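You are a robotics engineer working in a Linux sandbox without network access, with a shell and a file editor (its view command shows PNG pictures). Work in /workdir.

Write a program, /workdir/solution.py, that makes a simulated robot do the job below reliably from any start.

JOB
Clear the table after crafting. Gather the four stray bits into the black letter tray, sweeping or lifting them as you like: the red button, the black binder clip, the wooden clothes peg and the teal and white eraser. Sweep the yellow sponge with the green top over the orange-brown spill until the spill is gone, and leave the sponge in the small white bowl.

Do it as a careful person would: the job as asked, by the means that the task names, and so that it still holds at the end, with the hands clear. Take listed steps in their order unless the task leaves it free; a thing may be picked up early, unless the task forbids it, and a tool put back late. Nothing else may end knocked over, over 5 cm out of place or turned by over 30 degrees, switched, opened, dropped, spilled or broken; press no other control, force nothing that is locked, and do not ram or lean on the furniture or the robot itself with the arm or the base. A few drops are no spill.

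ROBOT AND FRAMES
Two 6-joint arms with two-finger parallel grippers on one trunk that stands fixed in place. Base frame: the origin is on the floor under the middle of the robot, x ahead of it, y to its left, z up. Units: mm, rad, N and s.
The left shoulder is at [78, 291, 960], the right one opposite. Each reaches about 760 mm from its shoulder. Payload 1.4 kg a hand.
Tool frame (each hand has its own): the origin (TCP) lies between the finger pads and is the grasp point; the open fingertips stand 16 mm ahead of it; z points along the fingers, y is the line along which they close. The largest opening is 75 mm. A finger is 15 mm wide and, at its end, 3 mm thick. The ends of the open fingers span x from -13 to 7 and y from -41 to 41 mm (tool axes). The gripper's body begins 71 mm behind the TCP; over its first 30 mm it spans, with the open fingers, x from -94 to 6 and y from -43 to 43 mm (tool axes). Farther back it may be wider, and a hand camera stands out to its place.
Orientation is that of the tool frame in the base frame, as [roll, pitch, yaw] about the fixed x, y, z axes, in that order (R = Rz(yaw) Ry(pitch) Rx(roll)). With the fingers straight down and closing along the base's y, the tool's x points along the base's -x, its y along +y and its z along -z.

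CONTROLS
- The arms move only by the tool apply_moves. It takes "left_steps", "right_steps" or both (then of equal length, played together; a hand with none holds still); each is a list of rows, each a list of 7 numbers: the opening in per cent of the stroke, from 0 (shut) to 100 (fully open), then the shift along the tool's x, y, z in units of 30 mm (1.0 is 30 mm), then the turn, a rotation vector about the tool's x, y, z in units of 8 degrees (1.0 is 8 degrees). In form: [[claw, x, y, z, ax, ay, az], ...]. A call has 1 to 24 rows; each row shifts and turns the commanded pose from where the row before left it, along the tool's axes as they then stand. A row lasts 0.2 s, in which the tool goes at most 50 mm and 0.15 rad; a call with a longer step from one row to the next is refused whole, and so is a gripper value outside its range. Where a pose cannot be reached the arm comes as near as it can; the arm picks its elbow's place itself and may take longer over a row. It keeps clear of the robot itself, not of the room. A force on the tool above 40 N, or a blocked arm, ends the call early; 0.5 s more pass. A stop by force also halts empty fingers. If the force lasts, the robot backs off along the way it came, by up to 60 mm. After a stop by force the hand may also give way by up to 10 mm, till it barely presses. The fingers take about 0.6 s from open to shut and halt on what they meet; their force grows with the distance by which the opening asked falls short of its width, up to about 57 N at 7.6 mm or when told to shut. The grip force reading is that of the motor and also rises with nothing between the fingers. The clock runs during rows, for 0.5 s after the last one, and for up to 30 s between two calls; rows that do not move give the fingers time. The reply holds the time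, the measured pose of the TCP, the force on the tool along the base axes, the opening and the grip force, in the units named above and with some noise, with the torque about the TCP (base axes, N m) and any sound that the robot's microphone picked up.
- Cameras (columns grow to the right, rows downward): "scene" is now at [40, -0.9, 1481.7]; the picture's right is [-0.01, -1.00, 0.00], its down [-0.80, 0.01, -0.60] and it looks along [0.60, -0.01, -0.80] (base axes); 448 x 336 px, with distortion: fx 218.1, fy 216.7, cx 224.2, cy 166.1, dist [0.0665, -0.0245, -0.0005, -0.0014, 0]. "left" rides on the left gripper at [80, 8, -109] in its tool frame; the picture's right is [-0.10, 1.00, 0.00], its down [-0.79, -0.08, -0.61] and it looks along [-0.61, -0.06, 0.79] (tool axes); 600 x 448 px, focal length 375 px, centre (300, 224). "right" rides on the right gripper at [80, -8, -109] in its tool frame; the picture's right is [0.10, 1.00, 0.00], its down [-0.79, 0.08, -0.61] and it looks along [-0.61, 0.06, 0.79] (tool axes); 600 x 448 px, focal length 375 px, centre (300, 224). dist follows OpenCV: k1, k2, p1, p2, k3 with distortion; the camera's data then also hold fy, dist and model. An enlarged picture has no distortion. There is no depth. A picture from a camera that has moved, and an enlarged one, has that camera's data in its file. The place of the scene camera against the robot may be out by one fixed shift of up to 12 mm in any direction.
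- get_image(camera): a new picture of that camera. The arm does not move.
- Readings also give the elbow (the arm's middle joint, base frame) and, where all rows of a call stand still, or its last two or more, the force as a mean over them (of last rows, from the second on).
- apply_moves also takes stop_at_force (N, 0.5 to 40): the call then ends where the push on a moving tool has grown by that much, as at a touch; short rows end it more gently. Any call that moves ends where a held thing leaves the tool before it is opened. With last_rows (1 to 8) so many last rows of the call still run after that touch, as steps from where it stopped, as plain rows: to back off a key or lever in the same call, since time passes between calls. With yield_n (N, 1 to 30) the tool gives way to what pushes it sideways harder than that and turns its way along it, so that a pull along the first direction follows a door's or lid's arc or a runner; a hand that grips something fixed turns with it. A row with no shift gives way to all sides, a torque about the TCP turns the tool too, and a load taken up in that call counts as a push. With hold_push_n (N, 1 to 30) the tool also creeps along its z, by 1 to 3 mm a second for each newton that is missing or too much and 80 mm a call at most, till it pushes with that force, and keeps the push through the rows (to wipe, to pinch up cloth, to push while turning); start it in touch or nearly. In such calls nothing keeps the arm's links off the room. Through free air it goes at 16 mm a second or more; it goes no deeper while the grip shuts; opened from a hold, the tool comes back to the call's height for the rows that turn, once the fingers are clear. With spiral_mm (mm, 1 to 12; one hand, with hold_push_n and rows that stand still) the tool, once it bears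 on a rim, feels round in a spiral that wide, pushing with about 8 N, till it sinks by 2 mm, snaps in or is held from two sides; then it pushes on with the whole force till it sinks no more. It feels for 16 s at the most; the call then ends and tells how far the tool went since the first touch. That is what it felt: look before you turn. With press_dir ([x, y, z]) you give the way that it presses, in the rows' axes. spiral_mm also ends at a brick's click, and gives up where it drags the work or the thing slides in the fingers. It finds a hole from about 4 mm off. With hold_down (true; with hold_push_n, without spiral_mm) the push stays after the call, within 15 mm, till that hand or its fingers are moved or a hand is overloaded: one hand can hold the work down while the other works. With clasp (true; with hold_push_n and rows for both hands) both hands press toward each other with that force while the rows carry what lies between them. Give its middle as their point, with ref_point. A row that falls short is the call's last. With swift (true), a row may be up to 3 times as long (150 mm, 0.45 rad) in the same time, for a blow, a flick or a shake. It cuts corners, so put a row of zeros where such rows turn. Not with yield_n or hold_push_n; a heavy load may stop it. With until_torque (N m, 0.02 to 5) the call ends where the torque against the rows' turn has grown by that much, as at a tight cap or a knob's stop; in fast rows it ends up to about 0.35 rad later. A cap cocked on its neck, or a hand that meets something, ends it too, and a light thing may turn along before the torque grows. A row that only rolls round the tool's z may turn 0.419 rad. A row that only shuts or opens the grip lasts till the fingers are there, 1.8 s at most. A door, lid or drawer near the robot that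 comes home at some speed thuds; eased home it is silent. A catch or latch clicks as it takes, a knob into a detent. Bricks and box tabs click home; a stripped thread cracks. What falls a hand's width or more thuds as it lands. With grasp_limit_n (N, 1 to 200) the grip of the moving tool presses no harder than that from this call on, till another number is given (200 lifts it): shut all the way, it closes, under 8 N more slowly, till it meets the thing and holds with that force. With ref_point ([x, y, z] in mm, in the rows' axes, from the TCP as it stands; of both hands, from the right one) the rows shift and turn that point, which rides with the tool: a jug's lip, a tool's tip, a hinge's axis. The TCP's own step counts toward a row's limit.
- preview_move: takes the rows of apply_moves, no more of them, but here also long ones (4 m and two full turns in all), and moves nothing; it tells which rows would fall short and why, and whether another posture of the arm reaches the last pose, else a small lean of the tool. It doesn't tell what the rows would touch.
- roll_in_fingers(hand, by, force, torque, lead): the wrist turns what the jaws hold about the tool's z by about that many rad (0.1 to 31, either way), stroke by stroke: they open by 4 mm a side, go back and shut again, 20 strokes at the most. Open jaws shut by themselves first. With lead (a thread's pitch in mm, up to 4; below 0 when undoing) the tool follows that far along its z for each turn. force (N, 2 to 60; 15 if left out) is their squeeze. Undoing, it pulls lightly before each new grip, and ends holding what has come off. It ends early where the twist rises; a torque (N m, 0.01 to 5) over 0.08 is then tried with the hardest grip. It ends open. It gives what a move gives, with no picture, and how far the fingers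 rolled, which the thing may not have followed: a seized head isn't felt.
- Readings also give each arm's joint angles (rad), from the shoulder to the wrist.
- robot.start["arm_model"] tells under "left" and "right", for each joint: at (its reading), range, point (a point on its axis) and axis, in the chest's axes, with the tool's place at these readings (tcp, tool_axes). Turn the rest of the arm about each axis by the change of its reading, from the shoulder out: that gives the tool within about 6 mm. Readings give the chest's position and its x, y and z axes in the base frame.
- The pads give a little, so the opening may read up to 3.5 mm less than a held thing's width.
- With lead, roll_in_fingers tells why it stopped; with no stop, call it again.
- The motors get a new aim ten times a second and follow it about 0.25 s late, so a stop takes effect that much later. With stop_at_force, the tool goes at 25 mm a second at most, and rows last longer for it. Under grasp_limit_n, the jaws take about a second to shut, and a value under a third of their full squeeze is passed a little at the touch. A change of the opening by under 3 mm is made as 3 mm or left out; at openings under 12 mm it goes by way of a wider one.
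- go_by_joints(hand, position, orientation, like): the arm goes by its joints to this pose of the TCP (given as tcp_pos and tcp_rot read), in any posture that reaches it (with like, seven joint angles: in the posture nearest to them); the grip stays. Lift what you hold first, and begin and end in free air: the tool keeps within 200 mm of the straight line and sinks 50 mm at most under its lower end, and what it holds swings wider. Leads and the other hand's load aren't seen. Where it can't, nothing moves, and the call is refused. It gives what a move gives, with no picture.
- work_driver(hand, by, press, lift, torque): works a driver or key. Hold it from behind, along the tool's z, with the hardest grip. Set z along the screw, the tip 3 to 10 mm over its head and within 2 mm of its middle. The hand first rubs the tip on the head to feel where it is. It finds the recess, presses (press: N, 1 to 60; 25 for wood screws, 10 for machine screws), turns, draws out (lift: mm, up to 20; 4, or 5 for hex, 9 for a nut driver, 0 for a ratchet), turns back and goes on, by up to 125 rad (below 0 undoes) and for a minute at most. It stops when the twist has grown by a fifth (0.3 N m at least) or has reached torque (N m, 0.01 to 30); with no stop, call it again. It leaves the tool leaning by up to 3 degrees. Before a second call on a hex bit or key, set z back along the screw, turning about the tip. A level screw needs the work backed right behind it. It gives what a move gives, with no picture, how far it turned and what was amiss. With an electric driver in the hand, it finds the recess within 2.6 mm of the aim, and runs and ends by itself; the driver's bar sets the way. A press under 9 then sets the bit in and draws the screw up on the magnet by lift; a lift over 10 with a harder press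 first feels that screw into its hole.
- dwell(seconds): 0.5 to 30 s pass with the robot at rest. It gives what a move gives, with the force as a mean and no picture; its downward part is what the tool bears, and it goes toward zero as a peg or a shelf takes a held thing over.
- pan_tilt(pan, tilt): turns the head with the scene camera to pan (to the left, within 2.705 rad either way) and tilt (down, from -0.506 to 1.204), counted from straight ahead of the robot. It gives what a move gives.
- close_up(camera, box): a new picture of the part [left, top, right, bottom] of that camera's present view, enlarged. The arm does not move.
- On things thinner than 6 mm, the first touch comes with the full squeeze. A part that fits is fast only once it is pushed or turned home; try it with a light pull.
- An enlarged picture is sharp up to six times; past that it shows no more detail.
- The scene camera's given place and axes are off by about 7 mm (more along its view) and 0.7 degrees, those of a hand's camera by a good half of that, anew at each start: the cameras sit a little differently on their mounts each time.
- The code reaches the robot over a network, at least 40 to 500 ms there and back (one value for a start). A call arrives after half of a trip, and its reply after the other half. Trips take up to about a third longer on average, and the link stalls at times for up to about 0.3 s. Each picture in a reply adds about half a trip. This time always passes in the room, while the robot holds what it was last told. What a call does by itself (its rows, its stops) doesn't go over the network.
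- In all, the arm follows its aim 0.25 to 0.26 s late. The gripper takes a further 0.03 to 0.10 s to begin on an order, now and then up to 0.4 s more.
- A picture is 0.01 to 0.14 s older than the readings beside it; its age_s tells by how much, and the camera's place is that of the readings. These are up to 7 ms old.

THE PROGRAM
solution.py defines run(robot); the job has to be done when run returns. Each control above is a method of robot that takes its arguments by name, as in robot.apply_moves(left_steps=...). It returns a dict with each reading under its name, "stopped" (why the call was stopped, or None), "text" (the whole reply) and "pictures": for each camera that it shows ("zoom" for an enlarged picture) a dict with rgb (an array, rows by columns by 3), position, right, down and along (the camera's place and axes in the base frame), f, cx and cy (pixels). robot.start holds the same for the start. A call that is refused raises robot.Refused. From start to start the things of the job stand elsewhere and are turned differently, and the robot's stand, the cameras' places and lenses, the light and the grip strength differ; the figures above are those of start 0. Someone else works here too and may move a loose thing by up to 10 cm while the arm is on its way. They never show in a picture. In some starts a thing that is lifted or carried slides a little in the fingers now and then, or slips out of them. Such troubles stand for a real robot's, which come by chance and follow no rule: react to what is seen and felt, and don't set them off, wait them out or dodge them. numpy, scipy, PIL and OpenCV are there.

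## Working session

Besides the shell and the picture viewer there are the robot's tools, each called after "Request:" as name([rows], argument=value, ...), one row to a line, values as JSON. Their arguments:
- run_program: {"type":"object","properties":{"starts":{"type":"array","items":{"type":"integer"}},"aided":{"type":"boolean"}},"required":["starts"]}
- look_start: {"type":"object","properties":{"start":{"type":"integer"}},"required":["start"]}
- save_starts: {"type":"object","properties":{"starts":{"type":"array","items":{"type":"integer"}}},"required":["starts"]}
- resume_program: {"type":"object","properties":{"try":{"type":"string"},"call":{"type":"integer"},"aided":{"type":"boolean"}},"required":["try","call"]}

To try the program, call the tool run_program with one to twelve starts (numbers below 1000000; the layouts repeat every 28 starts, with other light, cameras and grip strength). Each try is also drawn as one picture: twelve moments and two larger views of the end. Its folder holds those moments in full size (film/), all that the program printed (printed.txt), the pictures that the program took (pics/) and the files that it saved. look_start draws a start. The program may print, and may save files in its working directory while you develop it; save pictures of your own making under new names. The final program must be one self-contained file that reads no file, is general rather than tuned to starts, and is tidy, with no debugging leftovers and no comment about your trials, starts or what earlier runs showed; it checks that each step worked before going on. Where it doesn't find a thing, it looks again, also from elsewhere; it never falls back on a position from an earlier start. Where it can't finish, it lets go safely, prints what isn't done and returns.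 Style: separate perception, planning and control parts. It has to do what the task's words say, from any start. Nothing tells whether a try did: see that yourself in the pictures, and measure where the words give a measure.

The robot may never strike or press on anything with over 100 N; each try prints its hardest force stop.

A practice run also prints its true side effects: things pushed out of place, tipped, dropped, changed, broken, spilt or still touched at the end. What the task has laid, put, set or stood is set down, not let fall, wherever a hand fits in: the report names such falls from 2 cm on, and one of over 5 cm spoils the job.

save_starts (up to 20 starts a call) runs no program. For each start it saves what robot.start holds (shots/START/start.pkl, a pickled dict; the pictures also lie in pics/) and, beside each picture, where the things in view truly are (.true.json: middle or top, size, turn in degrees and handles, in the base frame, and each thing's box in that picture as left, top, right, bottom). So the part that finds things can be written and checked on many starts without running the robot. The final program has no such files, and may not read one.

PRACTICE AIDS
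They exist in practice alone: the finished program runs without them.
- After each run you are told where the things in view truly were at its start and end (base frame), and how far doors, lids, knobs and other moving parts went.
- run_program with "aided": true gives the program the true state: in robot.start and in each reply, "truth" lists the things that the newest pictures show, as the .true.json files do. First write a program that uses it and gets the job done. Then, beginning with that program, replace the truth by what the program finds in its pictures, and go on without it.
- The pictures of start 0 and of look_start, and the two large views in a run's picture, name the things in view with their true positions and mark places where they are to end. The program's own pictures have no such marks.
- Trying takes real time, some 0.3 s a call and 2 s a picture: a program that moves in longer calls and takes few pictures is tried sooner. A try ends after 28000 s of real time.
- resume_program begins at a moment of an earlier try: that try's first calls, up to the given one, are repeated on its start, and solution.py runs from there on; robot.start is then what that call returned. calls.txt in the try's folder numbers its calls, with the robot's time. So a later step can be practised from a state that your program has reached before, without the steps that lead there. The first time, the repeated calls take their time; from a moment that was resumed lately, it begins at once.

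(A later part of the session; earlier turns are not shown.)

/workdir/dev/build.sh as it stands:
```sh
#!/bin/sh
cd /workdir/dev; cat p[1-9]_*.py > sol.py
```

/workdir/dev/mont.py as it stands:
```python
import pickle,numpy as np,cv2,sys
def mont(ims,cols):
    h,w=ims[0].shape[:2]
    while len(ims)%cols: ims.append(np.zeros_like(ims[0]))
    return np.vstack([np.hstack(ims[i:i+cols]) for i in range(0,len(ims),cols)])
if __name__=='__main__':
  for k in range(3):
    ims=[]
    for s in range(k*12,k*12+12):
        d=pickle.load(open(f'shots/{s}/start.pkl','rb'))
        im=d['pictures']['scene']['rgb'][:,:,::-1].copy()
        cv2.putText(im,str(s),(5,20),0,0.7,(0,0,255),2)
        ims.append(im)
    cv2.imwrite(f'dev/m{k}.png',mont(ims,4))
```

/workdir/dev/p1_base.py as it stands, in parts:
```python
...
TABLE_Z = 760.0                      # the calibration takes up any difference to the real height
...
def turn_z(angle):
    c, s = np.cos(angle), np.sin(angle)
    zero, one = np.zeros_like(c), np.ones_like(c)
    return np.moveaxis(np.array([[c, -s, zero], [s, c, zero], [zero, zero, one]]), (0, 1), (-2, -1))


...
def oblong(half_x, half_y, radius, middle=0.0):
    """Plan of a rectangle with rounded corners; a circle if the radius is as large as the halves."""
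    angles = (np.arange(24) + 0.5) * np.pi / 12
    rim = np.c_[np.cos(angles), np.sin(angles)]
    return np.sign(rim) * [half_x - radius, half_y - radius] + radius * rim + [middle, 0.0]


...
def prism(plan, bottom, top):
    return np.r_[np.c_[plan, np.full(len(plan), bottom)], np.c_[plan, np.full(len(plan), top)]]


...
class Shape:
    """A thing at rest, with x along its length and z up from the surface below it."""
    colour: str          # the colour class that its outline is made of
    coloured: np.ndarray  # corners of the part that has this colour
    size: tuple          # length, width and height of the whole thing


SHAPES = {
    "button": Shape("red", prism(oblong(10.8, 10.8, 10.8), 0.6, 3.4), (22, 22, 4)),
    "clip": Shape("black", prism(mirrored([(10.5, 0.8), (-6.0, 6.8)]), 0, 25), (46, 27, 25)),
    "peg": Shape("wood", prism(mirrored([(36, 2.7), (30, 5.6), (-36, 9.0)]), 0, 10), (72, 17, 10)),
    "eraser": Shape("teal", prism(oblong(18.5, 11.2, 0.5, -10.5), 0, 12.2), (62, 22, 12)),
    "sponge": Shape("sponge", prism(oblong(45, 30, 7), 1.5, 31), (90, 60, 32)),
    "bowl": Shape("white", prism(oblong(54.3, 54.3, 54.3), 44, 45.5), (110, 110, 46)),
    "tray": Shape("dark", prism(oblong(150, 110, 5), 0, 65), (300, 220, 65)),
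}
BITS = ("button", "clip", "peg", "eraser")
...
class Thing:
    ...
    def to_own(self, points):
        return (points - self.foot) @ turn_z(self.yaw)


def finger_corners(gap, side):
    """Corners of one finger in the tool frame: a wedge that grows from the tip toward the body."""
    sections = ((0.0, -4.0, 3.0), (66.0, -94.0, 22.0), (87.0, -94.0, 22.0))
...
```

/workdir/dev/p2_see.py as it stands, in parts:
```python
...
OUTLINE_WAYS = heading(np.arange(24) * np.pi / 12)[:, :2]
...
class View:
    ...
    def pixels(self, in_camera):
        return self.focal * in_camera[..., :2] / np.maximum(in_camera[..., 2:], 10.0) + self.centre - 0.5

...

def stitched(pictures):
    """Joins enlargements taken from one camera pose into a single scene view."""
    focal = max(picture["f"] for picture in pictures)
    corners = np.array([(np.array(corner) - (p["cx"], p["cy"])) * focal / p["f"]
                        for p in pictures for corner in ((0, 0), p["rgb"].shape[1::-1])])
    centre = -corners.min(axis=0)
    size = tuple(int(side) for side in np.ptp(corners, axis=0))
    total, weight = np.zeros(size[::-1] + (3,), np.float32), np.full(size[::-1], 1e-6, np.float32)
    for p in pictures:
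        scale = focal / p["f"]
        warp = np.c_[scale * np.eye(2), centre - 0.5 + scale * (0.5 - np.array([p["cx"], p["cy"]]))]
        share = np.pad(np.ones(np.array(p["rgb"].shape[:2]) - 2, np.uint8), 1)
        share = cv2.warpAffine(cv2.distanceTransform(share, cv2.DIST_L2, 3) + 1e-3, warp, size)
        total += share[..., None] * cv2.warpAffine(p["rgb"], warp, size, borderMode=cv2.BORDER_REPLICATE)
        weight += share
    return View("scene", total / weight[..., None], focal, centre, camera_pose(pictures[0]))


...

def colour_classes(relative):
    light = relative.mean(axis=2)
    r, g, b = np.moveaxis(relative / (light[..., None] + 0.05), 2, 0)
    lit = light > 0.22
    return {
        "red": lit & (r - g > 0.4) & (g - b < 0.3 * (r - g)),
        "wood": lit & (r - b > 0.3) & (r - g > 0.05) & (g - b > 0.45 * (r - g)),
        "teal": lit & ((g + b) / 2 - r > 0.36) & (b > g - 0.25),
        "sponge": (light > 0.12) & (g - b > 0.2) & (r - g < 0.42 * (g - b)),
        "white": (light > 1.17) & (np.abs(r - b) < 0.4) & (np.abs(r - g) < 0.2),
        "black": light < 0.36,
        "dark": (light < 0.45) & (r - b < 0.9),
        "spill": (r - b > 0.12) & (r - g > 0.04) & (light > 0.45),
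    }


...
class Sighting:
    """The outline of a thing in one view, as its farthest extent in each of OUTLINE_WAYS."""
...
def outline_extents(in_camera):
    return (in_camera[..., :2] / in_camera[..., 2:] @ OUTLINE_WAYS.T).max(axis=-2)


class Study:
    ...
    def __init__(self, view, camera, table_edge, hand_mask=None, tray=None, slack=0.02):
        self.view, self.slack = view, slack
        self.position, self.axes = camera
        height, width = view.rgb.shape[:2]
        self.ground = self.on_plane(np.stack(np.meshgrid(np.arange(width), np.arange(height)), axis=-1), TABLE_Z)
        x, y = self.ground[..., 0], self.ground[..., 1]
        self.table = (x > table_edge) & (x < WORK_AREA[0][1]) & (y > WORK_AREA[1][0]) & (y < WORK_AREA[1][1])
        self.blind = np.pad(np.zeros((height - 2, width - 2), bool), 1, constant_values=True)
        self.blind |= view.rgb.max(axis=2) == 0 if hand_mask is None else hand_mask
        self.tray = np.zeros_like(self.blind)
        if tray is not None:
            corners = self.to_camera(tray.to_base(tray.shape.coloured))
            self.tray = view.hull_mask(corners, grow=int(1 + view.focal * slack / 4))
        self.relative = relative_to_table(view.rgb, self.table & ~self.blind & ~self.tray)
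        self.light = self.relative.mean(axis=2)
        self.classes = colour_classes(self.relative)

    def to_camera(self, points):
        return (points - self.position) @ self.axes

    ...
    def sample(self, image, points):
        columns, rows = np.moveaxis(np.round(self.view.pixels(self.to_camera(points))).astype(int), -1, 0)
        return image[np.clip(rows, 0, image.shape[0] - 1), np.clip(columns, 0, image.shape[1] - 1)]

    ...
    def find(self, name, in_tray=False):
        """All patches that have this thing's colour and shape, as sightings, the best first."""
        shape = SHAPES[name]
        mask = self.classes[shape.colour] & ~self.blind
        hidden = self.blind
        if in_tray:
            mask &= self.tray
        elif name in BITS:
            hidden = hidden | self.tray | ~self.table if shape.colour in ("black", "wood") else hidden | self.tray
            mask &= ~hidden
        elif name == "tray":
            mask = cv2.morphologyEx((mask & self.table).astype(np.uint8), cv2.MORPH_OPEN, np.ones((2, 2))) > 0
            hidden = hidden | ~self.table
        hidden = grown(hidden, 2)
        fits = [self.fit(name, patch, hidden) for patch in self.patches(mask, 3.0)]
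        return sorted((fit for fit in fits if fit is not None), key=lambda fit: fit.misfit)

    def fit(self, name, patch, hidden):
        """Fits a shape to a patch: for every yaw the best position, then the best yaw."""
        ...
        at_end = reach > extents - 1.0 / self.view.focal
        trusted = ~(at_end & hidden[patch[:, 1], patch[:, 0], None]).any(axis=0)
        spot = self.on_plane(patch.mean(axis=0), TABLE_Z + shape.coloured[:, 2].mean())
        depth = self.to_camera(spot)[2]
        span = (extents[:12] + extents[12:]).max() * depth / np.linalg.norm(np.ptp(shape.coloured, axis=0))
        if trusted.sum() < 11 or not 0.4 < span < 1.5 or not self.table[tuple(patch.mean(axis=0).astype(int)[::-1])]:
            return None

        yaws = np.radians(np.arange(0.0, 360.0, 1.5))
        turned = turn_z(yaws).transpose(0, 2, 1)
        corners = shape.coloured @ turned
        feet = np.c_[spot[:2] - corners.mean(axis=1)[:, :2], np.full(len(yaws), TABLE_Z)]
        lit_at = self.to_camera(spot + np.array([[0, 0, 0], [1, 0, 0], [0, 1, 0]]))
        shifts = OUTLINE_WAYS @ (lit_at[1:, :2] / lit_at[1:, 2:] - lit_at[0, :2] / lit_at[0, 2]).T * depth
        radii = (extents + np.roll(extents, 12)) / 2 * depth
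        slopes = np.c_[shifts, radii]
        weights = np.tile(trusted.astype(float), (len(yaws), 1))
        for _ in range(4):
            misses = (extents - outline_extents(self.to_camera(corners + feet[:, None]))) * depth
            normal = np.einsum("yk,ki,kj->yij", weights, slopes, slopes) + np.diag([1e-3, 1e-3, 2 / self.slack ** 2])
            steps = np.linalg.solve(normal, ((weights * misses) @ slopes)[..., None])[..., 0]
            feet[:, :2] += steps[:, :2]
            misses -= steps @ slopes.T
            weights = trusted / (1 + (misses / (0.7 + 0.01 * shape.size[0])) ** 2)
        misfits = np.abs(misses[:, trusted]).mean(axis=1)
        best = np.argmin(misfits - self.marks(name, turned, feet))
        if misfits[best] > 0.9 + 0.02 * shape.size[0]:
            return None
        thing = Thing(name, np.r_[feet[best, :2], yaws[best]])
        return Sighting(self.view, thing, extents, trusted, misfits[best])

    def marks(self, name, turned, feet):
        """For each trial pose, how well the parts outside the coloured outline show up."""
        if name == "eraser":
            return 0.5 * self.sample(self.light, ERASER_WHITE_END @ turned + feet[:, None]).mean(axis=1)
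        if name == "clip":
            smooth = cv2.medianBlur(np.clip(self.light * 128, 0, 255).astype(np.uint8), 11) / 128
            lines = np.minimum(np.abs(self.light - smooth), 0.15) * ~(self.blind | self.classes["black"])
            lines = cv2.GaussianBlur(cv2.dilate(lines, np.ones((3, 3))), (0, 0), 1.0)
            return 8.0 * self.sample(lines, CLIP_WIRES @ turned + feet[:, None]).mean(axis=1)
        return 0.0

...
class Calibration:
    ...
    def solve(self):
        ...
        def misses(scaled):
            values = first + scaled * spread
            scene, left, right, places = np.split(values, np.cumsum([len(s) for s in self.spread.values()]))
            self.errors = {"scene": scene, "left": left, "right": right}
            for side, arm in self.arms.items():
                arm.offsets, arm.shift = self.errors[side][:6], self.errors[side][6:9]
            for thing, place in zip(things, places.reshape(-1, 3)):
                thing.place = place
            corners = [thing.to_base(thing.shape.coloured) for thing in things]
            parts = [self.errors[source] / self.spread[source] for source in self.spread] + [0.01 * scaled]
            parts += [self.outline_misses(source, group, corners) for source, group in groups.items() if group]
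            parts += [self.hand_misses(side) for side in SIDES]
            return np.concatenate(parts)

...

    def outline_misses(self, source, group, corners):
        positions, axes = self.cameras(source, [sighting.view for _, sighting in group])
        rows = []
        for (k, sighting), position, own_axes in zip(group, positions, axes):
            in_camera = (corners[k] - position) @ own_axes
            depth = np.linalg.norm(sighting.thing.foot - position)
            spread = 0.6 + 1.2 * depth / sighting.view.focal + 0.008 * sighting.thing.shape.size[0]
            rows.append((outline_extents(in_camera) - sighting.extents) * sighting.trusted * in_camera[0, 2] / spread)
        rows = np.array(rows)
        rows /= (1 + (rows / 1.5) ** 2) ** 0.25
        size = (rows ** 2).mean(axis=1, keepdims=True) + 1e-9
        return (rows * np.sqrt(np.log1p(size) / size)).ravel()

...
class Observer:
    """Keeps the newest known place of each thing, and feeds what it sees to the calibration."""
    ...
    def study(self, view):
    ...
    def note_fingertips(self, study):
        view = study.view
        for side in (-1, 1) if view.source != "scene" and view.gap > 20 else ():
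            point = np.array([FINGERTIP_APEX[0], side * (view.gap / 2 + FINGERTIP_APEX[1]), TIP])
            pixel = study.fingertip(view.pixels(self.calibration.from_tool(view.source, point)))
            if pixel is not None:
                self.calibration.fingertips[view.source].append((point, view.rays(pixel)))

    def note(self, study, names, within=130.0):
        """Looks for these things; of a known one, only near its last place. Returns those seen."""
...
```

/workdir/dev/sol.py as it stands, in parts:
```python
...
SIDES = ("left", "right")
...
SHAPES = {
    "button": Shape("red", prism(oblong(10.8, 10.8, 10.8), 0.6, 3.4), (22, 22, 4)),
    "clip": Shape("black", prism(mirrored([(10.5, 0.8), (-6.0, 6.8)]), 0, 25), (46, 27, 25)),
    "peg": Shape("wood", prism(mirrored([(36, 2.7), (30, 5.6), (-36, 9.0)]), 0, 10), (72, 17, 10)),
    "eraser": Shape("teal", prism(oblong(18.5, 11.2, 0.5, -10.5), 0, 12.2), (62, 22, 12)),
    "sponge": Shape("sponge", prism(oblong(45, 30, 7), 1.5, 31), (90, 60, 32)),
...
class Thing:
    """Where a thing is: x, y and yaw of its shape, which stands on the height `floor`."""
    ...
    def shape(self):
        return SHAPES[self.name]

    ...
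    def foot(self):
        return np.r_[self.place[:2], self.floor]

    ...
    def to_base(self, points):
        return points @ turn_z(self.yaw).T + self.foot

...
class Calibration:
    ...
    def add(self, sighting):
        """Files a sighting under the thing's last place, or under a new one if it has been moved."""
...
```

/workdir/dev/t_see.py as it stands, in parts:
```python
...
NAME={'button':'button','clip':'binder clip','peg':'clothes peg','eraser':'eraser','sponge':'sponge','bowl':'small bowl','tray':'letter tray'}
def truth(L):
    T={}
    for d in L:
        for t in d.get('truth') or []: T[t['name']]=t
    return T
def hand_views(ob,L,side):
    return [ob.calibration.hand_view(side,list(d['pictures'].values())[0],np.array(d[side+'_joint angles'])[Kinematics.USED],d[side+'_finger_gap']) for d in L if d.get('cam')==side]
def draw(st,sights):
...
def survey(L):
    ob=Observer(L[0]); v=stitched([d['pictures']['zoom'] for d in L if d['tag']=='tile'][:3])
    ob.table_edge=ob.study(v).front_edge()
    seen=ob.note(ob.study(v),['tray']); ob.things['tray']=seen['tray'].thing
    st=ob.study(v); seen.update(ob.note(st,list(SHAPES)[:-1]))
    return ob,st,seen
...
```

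View /workdir/dev/v.png

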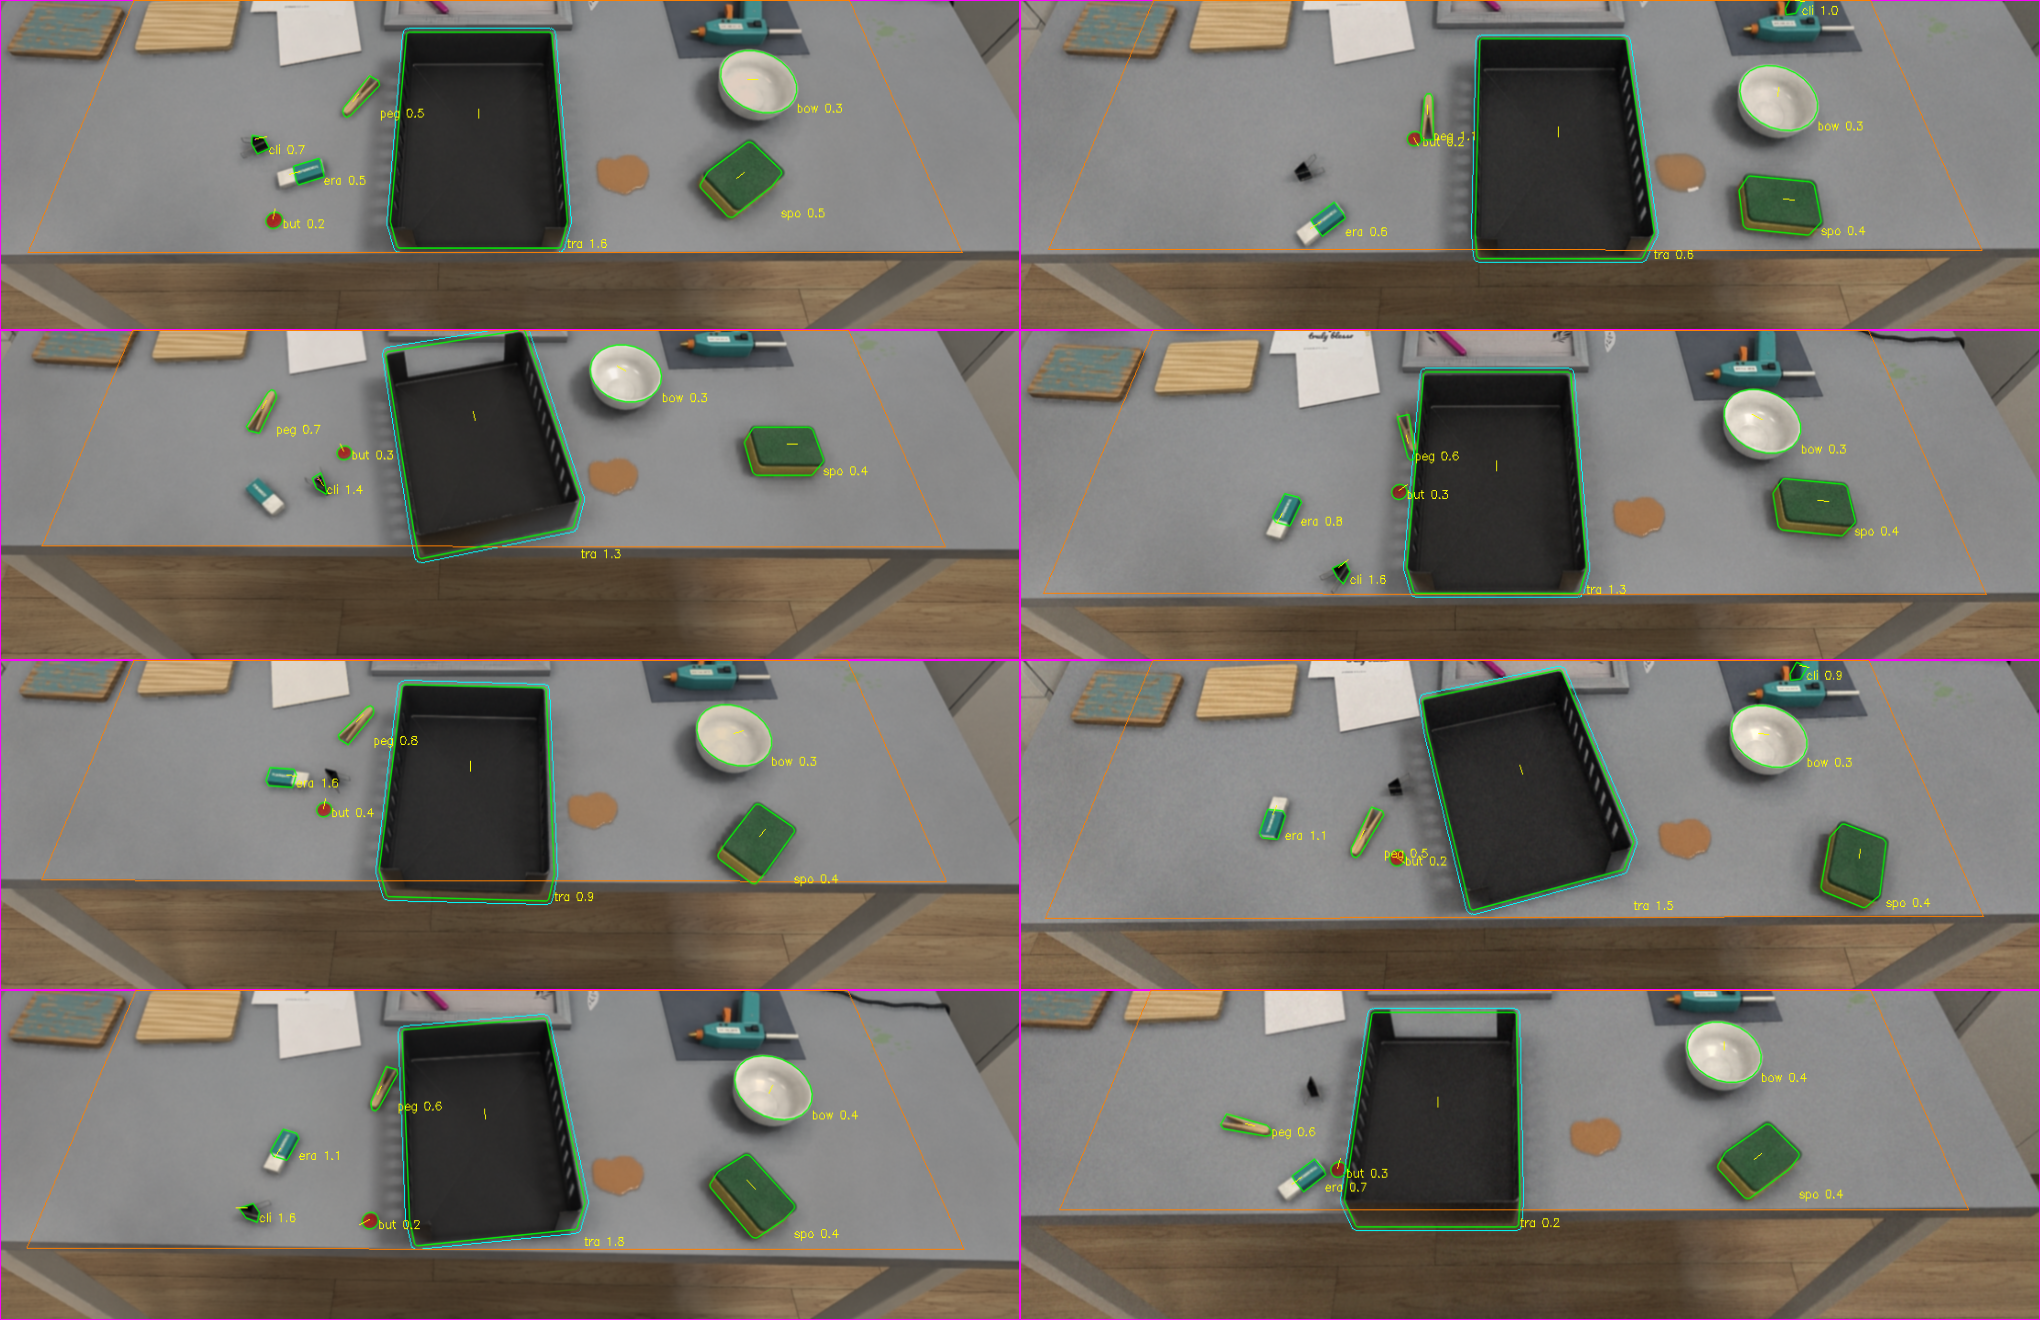

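```bash
cd /workdir/dev && cat > t_cal.py <<'E'
from t_see import *
from mont import mont
def calibrate(L,verbose=True,ims=None):
    ob,st,seen=survey(L); cal=ob.calibration
    for n,s in seen.items():
        if n=='clip' and s.thing.place[1]<0: continue
        ob.things[n]=s.thing
        if n in ob.LANDMARKS: cal.add(s); ob.things[n]=cal.landmarks[-1][0].thing
    for side in SIDES:
        for k,v in enumerate(hand_views(ob,L,side)):
            t0=time.time(); st=ob.study(v); seen=ob.note(st,list(SHAPES)[:-1]); ob.note_fingertips(st); t1=time.time()
            msg=' '.join(f"{n[:3]} {np.linalg.norm(s.thing.place[:2]-ob.things[n].place[:2]) if n in ob.things else -1:.1f}/m{s.misfit:.1f}" for n,s in seen.items())
            if ims is not None: ims.append(draw(st,seen.values()))
            for n,s in seen.items():
                if n in ob.LANDMARKS: cal.add(s); ob.things[n]=[m for m in cal.landmarks if m[0].thing.name==n][-1][0].thing
            cal.solve()
            if verbose: print(side,k,msg,'| tips',len(cal.fingertips[side]),f'{t1-t0:.1f}s {time.time()-t1:.1f}s')
    return ob
if __name__=='__main__':
    ims=[]
    for run in sys.argv[1:]:
        L=pickle.load(open(f'/workdir/runs/007_start{run}/log.pkl','rb')); T=truth(L)
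        ob=calibrate(L,ims=ims); cal=ob.calibration
        for s in SIDES: print(s,np.degrees(cal.errors[s][:6]),cal.errors[s][6:12],np.degrees(cal.errors[s][12:]))
        print('scene',cal.errors['scene'][:3],np.degrees(cal.errors['scene'][3:]))
        print(' '.join(f"{n} {t.place[:2]-T[NAME[n]]['centre'][:2]}" for n,t in ob.things.items()))
    cv2.imwrite('v.png',mont([cv2.resize(i,(450,336)) for i in ims],4))
E
sh build.sh; python t_cal.py 0
```

```text
left 0 but 10.1/m0.1 cli 13.6/m0.4 peg 16.9/m0.4 era 12.1/m0.3 | tips 1 0.1s 0.1s
left 1 but 8.1/m0.1 era 10.3/m0.5 | tips 2 0.0s 0.1s
left 2 but 5.6/m0.2 cli 6.7/m0.3 peg 2.5/m0.3 | tips 3 0.1s 0.1s
left 3 but 1.5/m0.1 cli 4.6/m0.8 peg 2.2/m0.5 era 2.3/m1.3 | tips 4 0.1s 0.1s
left 4 cli 4.6/m0.5 peg 3.9/m0.5 era 4.7/m0.2 | tips 5 0.1s 0.1s
left 5 peg 2.2/m0.4 era 20.2/m0.2 | tips 6 0.1s 0.2s
left 6 but 1.5/m0.1 cli 11.1/m1.2 era 0.3/m0.4 | tips 7 0.1s 0.1s
left 7 cli 10.7/m0.5 peg 3.0/m0.3 era 1.4/m0.4 | tips 8 0.1s 0.1s
right 0 spo 8.9/m0.3 bow 17.6/m0.1 | tips 1 0.1s 0.4s
right 1 spo 0.8/m0.3 | tips 2 0.1s 0.2s
right 2 bow 5.0/m0.3 | tips 3 0.1s 0.2s
right 3 bow 1.7/m0.3 | tips 4 0.1s 0.2s
right 4  | tips 6 0.0s 0.1s
right 5 spo 12.8/m0.3 | tips 8 0.0s 0.4s
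left [-0.9  0.   0.9  1.9 -2.  -0. ] [10.2 13.1  1.6 -3.2  1.5  0.2] [ 0.2  0.4 -0.5]
right [ 0.1 -0.1 -0.6  0.9  1.1 -3. ] [-1.9  8.5 -7.4  0.7  1.1 -2.3] [-0.3 -0.2 -0. ]
scene [-3.  -7.8 -5.3] [-0.2 -0.7  0.4]
tray [12.   1.5] button [-2.3  9.1] clip [16.8  4.3] peg [-1.7  4.3] eraser [-0.6  8.7] sponge [-3.9  3.2] bowl [-3.8  3.6]
```

View /workdir/dev/v.png

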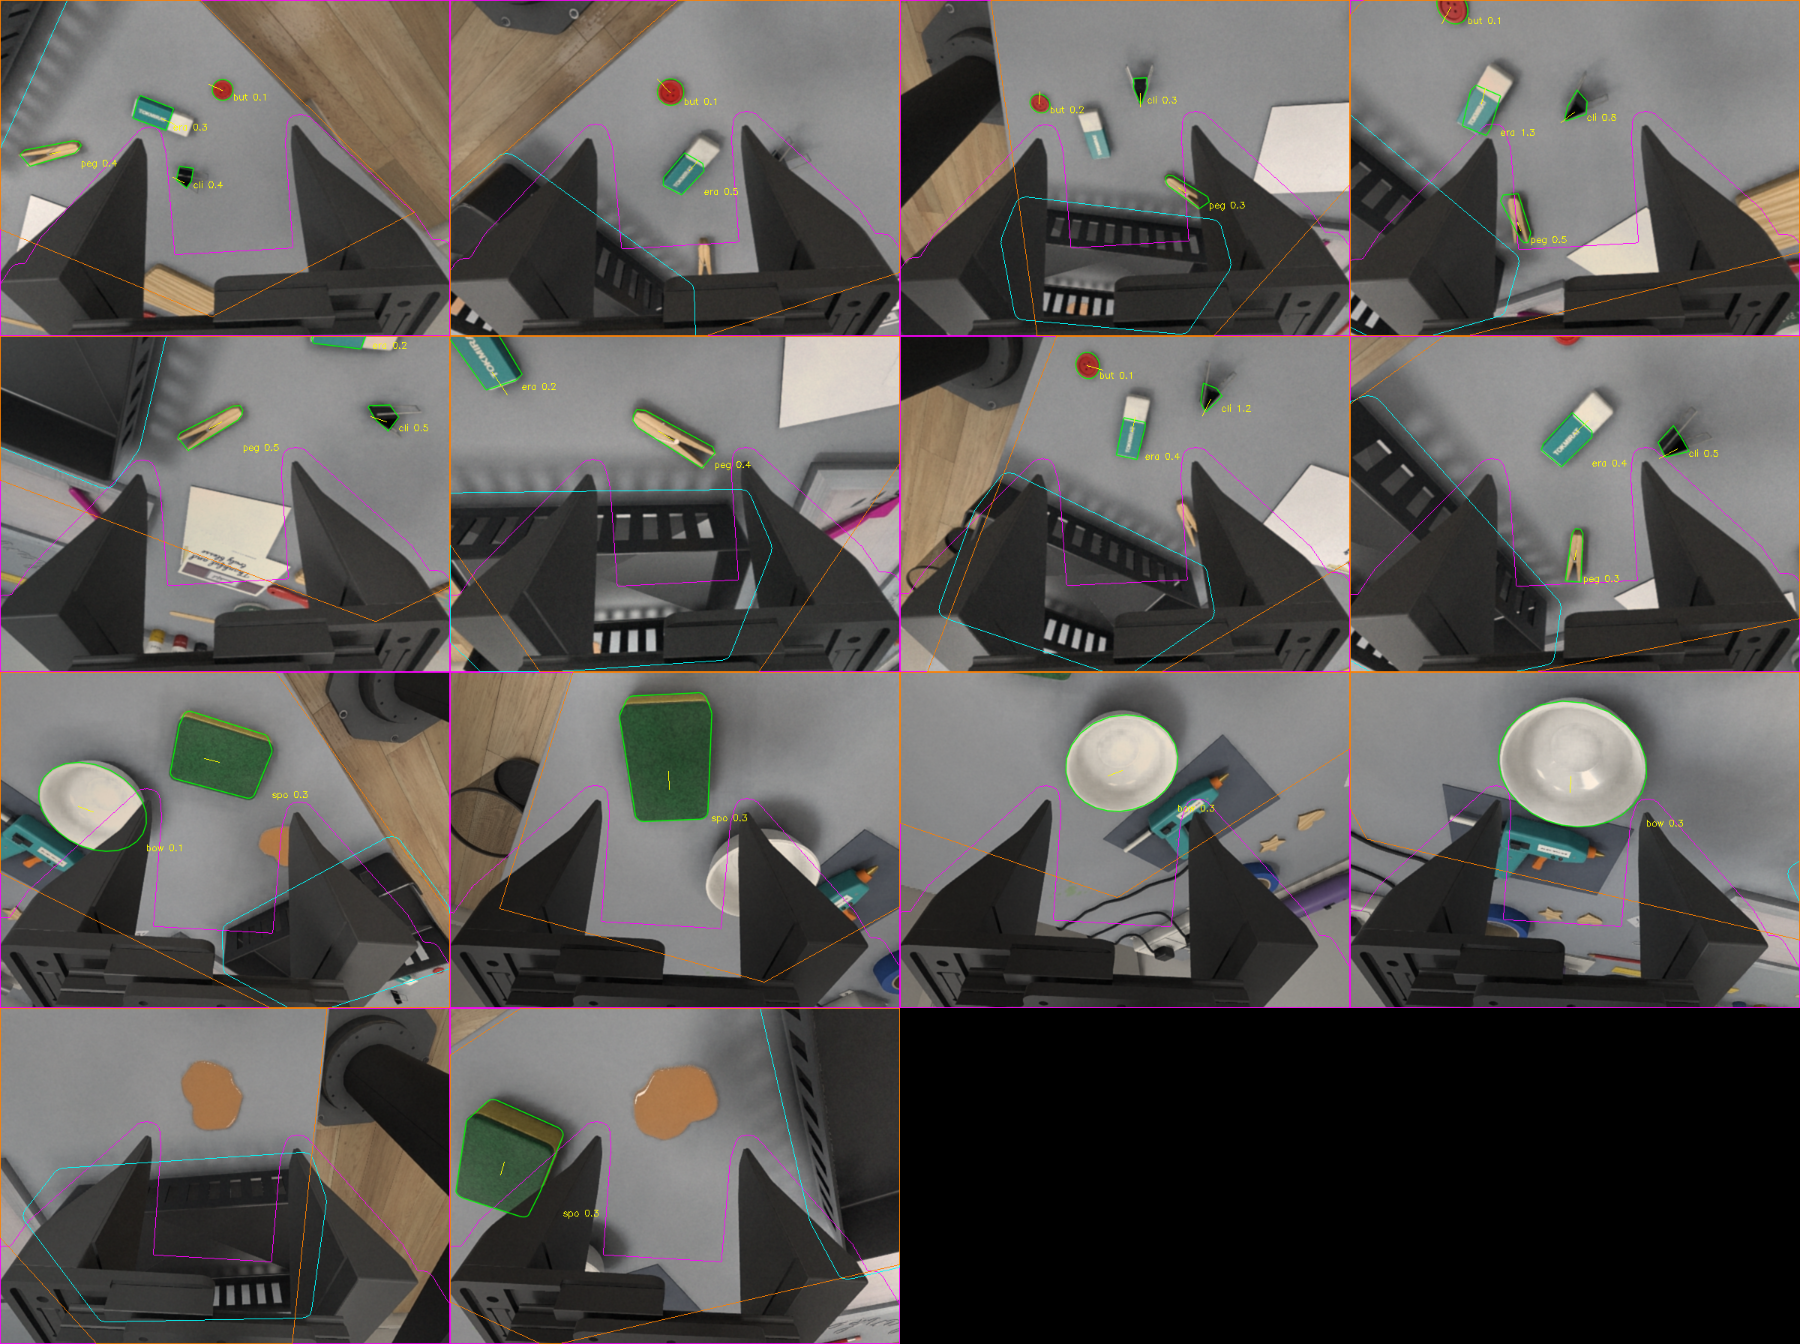

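```bash
cd /workdir/dev && cat > t_crop.py <<'E'
from t_cal import *
import os
def cached(run):
    f=f'/tmp/cal_{run}.pkl'
    L=pickle.load(open(f'/workdir/runs/007_start{run}/log.pkl','rb'))
    if os.path.exists(f): err,places,edge=pickle.load(open(f,'rb'))
    else:
        ob=calibrate(L,False); err,places,edge=ob.calibration.errors,{n:t.place for n,t in ob.things.items()},ob.table_edge
        pickle.dump((err,places,edge),open(f,'wb'))
    ob=Observer(L[0]); cal=ob.calibration; cal.errors=err; ob.table_edge=edge
    for s,a in cal.arms.items(): a.offsets,a.shift=err[s][:6],err[s][6:9]
    ob.things={n:Thing(n,p) for n,p in places.items()}
    cal.settled={s:True for s in cal.settled}
    T=truth(L)
    sh=np.mean([ob.things[n].place[:2]-T[NAME[n]]['centre'][:2] for n in('button','peg') ],0)
    views=[stitched([d['pictures']['zoom'] for d in L if d['tag']=='tile'][:3])]+hand_views(ob,L,'left')+hand_views(ob,L,'right')
    return ob,T,sh,views
RUNS=[0,1,3,4,5,6,7,13]
if __name__=='__main__':
    name=sys.argv[1]; half=float(sys.argv[2]); ims=[]
    for run in (sys.argv[3:] or RUNS):
        ob,T,sh,views=cached(run)
        if NAME[name] not in T: continue
        c=np.array(T[NAME[name]]['centre'],float); c[:2]+=sh
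        for v in views:
            st=ob.study(v)
            if st.sample(st.blind,c): continue
            pc=st.to_camera(c); u=v.pixels(pc); k=80/(half*v.focal/pc[2])
            M=np.c_[k*np.eye(2),80-k*u]
            im=cv2.warpAffine(np.clip(st.relative[:,:,::-1]*140,0,255).astype(np.uint8),M,(160,160),flags=cv2.INTER_CUBIC)
            m=cv2.warpAffine(st.classes[SHAPES[name].colour].astype(np.uint8),M,(160,160),flags=cv2.INTER_NEAREST)
            cv2.drawContours(im,cv2.findContours(m,cv2.RETR_LIST,cv2.CHAIN_APPROX_NONE)[0],-1,(255,0,255),1)
            f=[s for s in st.find(name) if np.linalg.norm(s.thing.foot[:2]-c[:2])<40]
            if f:
                t=f[0].thing; P=v.pixels(st.to_camera(t.to_base(t.shape.coloured)))*k+M[:,2]
                cv2.polylines(im,[cv2.convexHull(np.round(P*16).astype(np.int32))],True,(0,255,0),1,cv2.LINE_AA,4)
                cv2.putText(im,f"{f[0].misfit:.1f} {(np.degrees(t.yaw)-T[NAME[name]].get('yaw',0))%360:.0f} {np.round(t.place[:2]-c[:2]).astype(int)}",(2,155),0,.4,(0,255,255),1)
            cv2.putText(im,f'{run} {v.source[0]}',(2,12),0,.4,(0,255,255),1)
            ims.append(im)
    cv2.imwrite('v.png',mont(ims,11))
E
python t_crop.py eraser 45 && cp v.png v_era.png && python t_crop.py clip 32
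```

```text
(no output)
```

View /workdir/dev/v_era.png

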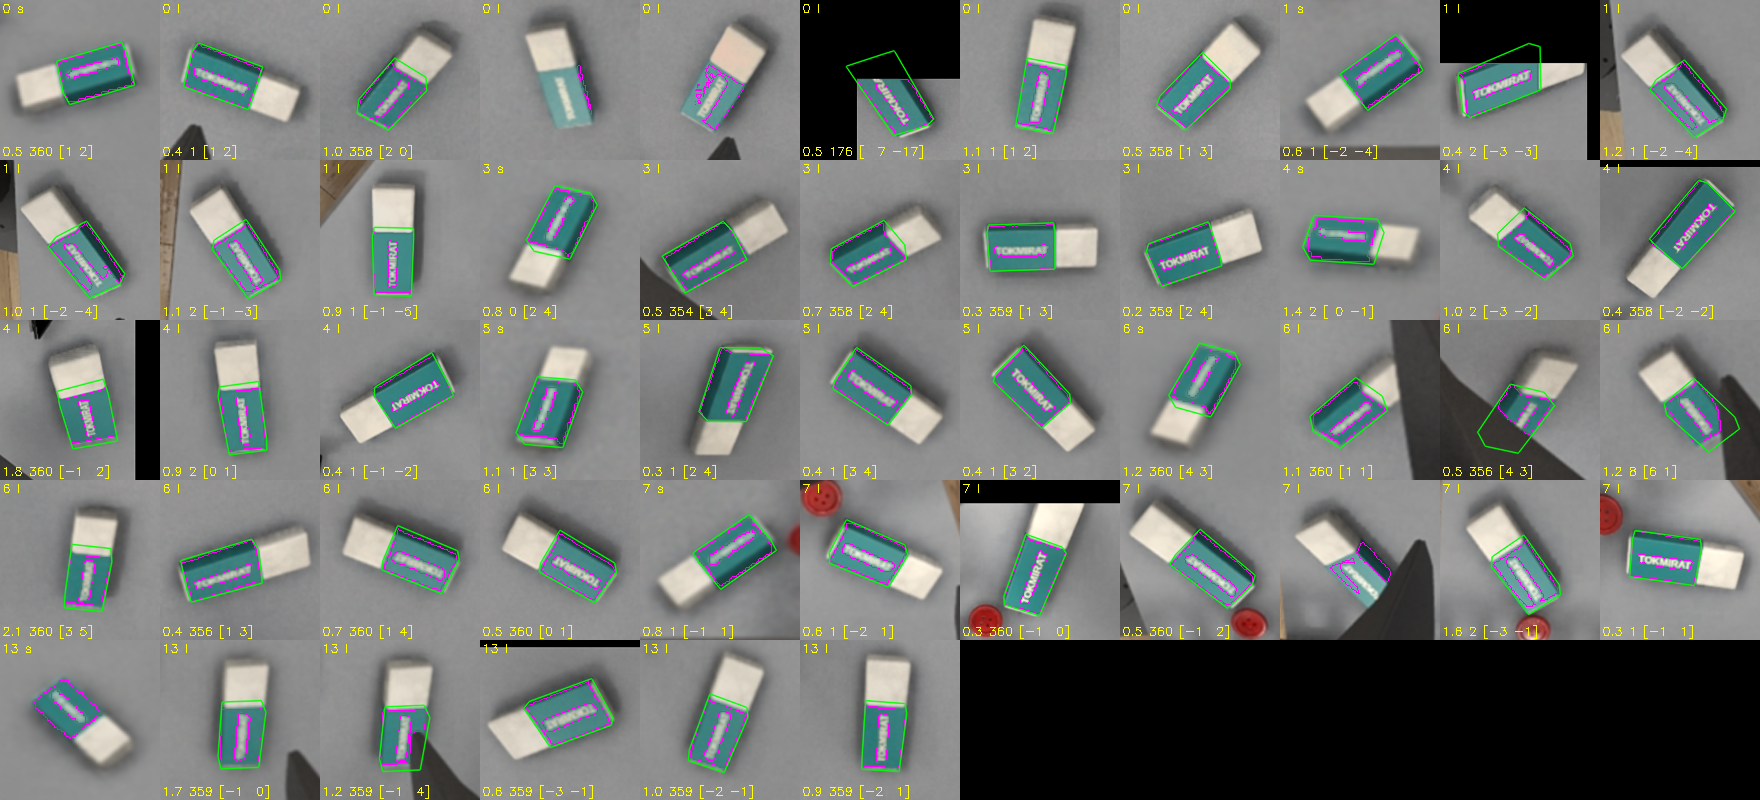

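View /workdir/dev/v.png

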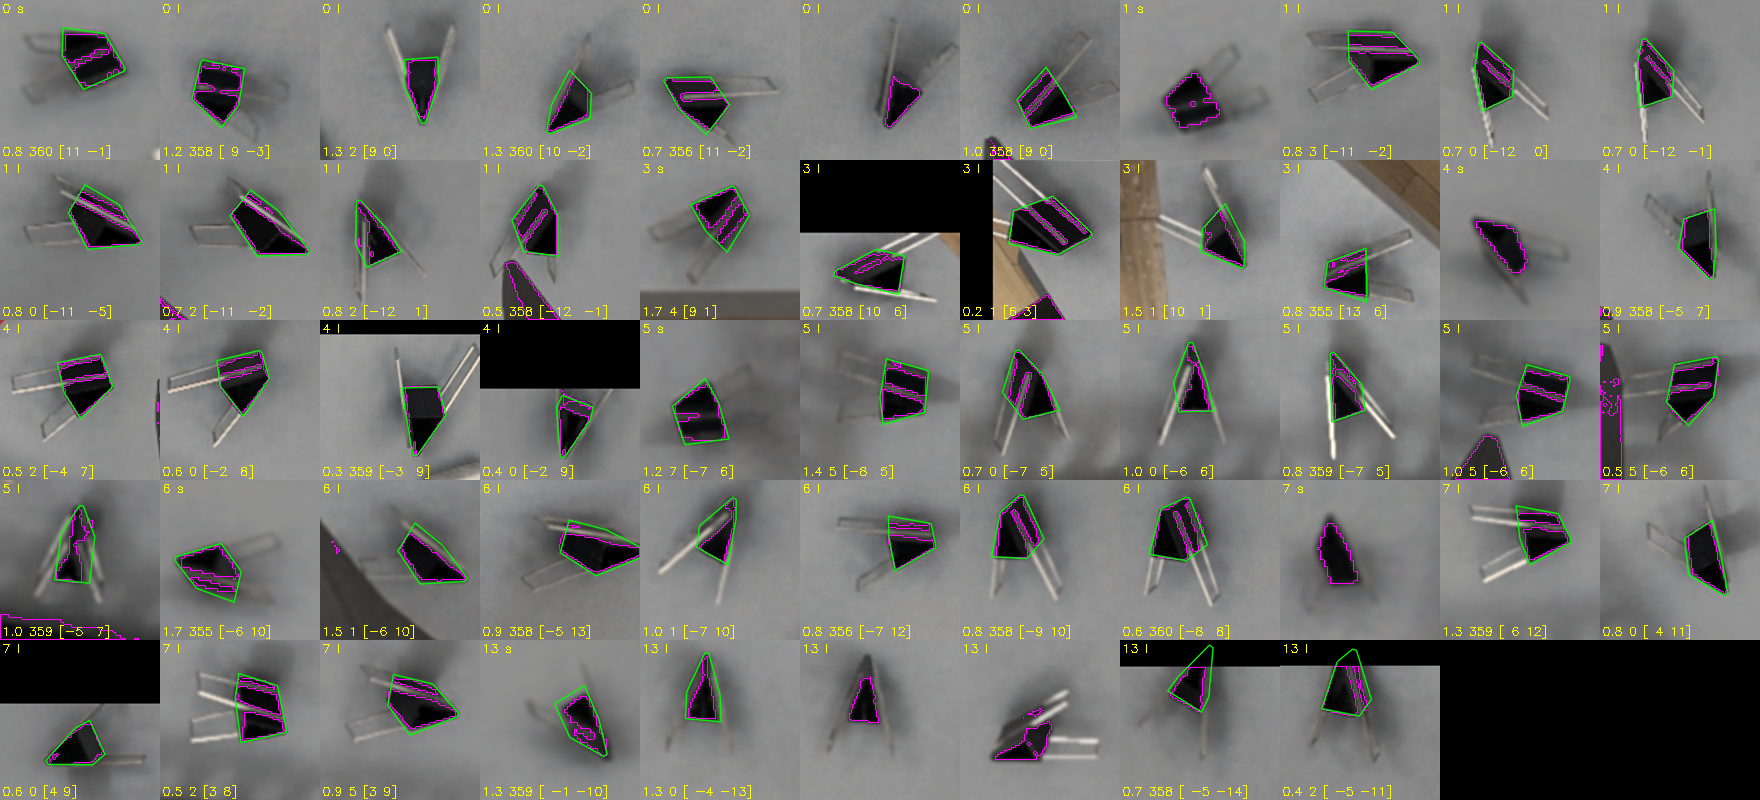

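```bash
cd /workdir/dev && python - <<'E'
import re
s=open('p1_base.py').read()
s=s.replace('''    size: tuple          # length, width and height of the whole thing
''','''    size: tuple          # length, width and height of the whole thing
    sleeve: bool = False  # the colour covers the top and the long sides, but not the ends

    def corners_seen_from(self, eye):
        """Corners of the coloured outline for one or many eye points in the shape's own axes."""
        corners = np.broadcast_to(self.coloured, eye.shape[:-1] + self.coloured.shape).copy()
        if self.sleeve:
            facing = eye[..., None, 1] * np.sign(self.coloured[:, 1]) > self.size[1] / 2
            corners[..., 2] = np.where(facing, corners[..., 2], self.coloured[:, 2].max())
        return corners
''')
s=s.replace('''prism(oblong(18.5, 11.2, 0.5, -10.5), 0, 12.2), (62, 22, 12)),''','''prism(oblong(19.2, 11.2, 0.5, -10.3), 0.5, 12.2), (62, 22, 12), sleeve=True),''')
s=s.replace('''        return (points - self.foot) @ turn_z(self.yaw)
''','''        return (points - self.foot) @ turn_z(self.yaw)

    def corners_seen_from(self, eye):
        return self.to_base(self.shape.corners_seen_from(self.to_own(eye)))
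''')
open('p1_base.py','w').write(s)
s=open('p2_see.py').read()
s=s.replace('''def colour_classes(relative):
    light = relative.mean(axis=2)
''','''def colour_classes(relative, bit_pixels):
    """Masks by colour. Black is judged against the surroundings of patches up to `bit_pixels` wide."""
    light = relative.mean(axis=2)
    around = cv2.morphologyEx(light, cv2.MORPH_CLOSE, np.ones((bit_pixels, bit_pixels)))
''')
s=s.replace('''((g + b) / 2 - r > 0.36) & (b > g - 0.25)''','''((g + b) / 2 - r > np.where(light > 0.8, 0.15, 0.27)) & (b > g - 0.25)''')
s=s.replace('''"black": light < 0.36,''','''"black": (light < 0.55 * np.minimum(around, 0.9)) & (np.ptp(relative, axis=2) < 0.13),''')
s=s.replace('''        self.classes = colour_classes(self.relative)
''','''        self.classes = colour_classes(self.relative, int(50 * view.focal / (self.position[2] - TABLE_Z)) | 1)
''')
a=s.index('        yaws = np.radians(np.arange(0.0, 360.0, 1.5))'); b=s.index('    def marks(')
s=s[:a]+'''        yaws = np.radians(np.arange(0.0, 360.0, 1.5))
        turned = turn_z(yaws).transpose(0, 2, 1)
        corners = shape.corners_seen_from(turned @ (self.position - spot)) @ turned
        feet = np.c_[spot[:2] - corners.mean(axis=1)[:, :2], np.full(len(yaws), TABLE_Z)]
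        near = self.to_camera(spot + np.array([[0, 0, 0], [1, 0, 0], [0, 1, 0]]))
        shifts = OUTLINE_WAYS @ (near[1:, :2] / near[1:, 2:] - near[0, :2] / near[0, 2]).T * depth
        radii = (extents + np.roll(extents, 12)) / 2 * depth
        slopes = np.c_[shifts, radii, np.ones(24)]      # by x, y, scale and a blurred rim
        priors = np.diag(2 / np.array([50.0, 50.0, self.slack, 0.6 * depth / self.view.focal]) ** 2)
        weights = np.tile(trusted.astype(float), (len(yaws), 1))
        for _ in range(4):
            misses = (extents - outline_extents(self.to_camera(corners + feet[:, None]))) * depth
            normal = np.einsum("yk,ki,kj->yij", weights, slopes, slopes) + priors
            steps = np.linalg.solve(normal, ((weights * misses) @ slopes)[..., None])[..., 0]
            feet[:, :2] += steps[:, :2]
            misses -= steps @ slopes.T
            weights = trusted / (1 + (misses / (0.7 + 0.01 * shape.size[0])) ** 2)
        misfits = np.abs(misses[:, trusted]).mean(axis=1) + 0.15 * np.abs(steps[:, 3])
        best = np.argmin(misfits - self.marks(name, turned, feet))
        if misfits[best] > 0.9 + 0.02 * shape.size[0]:
            return None
        thing = Thing(name, np.r_[feet[best, :2], yaws[best]])
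        return Sighting(self.view, thing, extents, trusted, misfits[best])

    def stands_free(self, thing):
        """Whether bare table shows around a thing, as it does not around a part of something larger."""
        length, width, height = thing.shape.size
        ring = thing.to_base(prism(oblong(length / 2 + 12, width / 2 + 12, width / 2 + 12), 0.0, height))
        colours = self.sample(self.relative, ring)[~self.sample(self.blind | self.tray | ~self.table, ring)]
        light = colours.mean(axis=1)
        return np.sum((np.ptp(colours, axis=1) < 0.13) & (light > 0.55) & (light < 1.25)) > 0.5 * len(light)

'''+s[b:]
s=s.replace('''        return sorted((fit for fit in fits if fit is not None), key=lambda fit: fit.misfit)''','''        fits = [fit for fit in fits if fit and (in_tray or name not in BITS or self.stands_free(fit.thing))]
        return sorted(fits, key=lambda fit: fit.misfit)''')
s=s.replace('''            corners = [thing.to_base(thing.shape.coloured) for thing in things]
''','')
s=s.replace('''self.outline_misses(source, group, corners)''','''self.outline_misses(source, group, things)''')
s=s.replace('''def outline_misses(self, source, group, corners):''','''def outline_misses(self, source, group, things):''')
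s=s.replace('''            in_camera = (corners[k] - position) @ own_axes
''','''            in_camera = (things[k].corners_seen_from(position) - position) @ own_axes
''')
s=s.replace('''            rows.append((outline_extents(in_camera) - sighting.extents) * sighting.trusted * in_camera[0, 2] / spread)
''','''            off = (outline_extents(in_camera) - sighting.extents) * in_camera[0, 2] / spread
            rows.append((off - 0.5 * off[sighting.trusted].mean()) * sighting.trusted)
''')
open('p2_see.py','w').write(s)
s=open('t_crop.py').read()
s=s.replace("t.to_base(t.shape.coloured)","t.corners_seen_from(st.position)")
open('t_crop.py','w').write(s)
E
sh build.sh; rm -f /tmp/cal_*; python t_crop.py eraser 45 && cp v.png v_era.png && python t_crop.py clip 32; python - <<'E'
import cv2,numpy as np
cv2.imwrite('/workdir/dev/v.png',np.vstack([cv2.imread('/workdir/dev/v_era.png'),cv2.imread('/workdir/dev/v.png')]))
E
```

```text
(no output)
```

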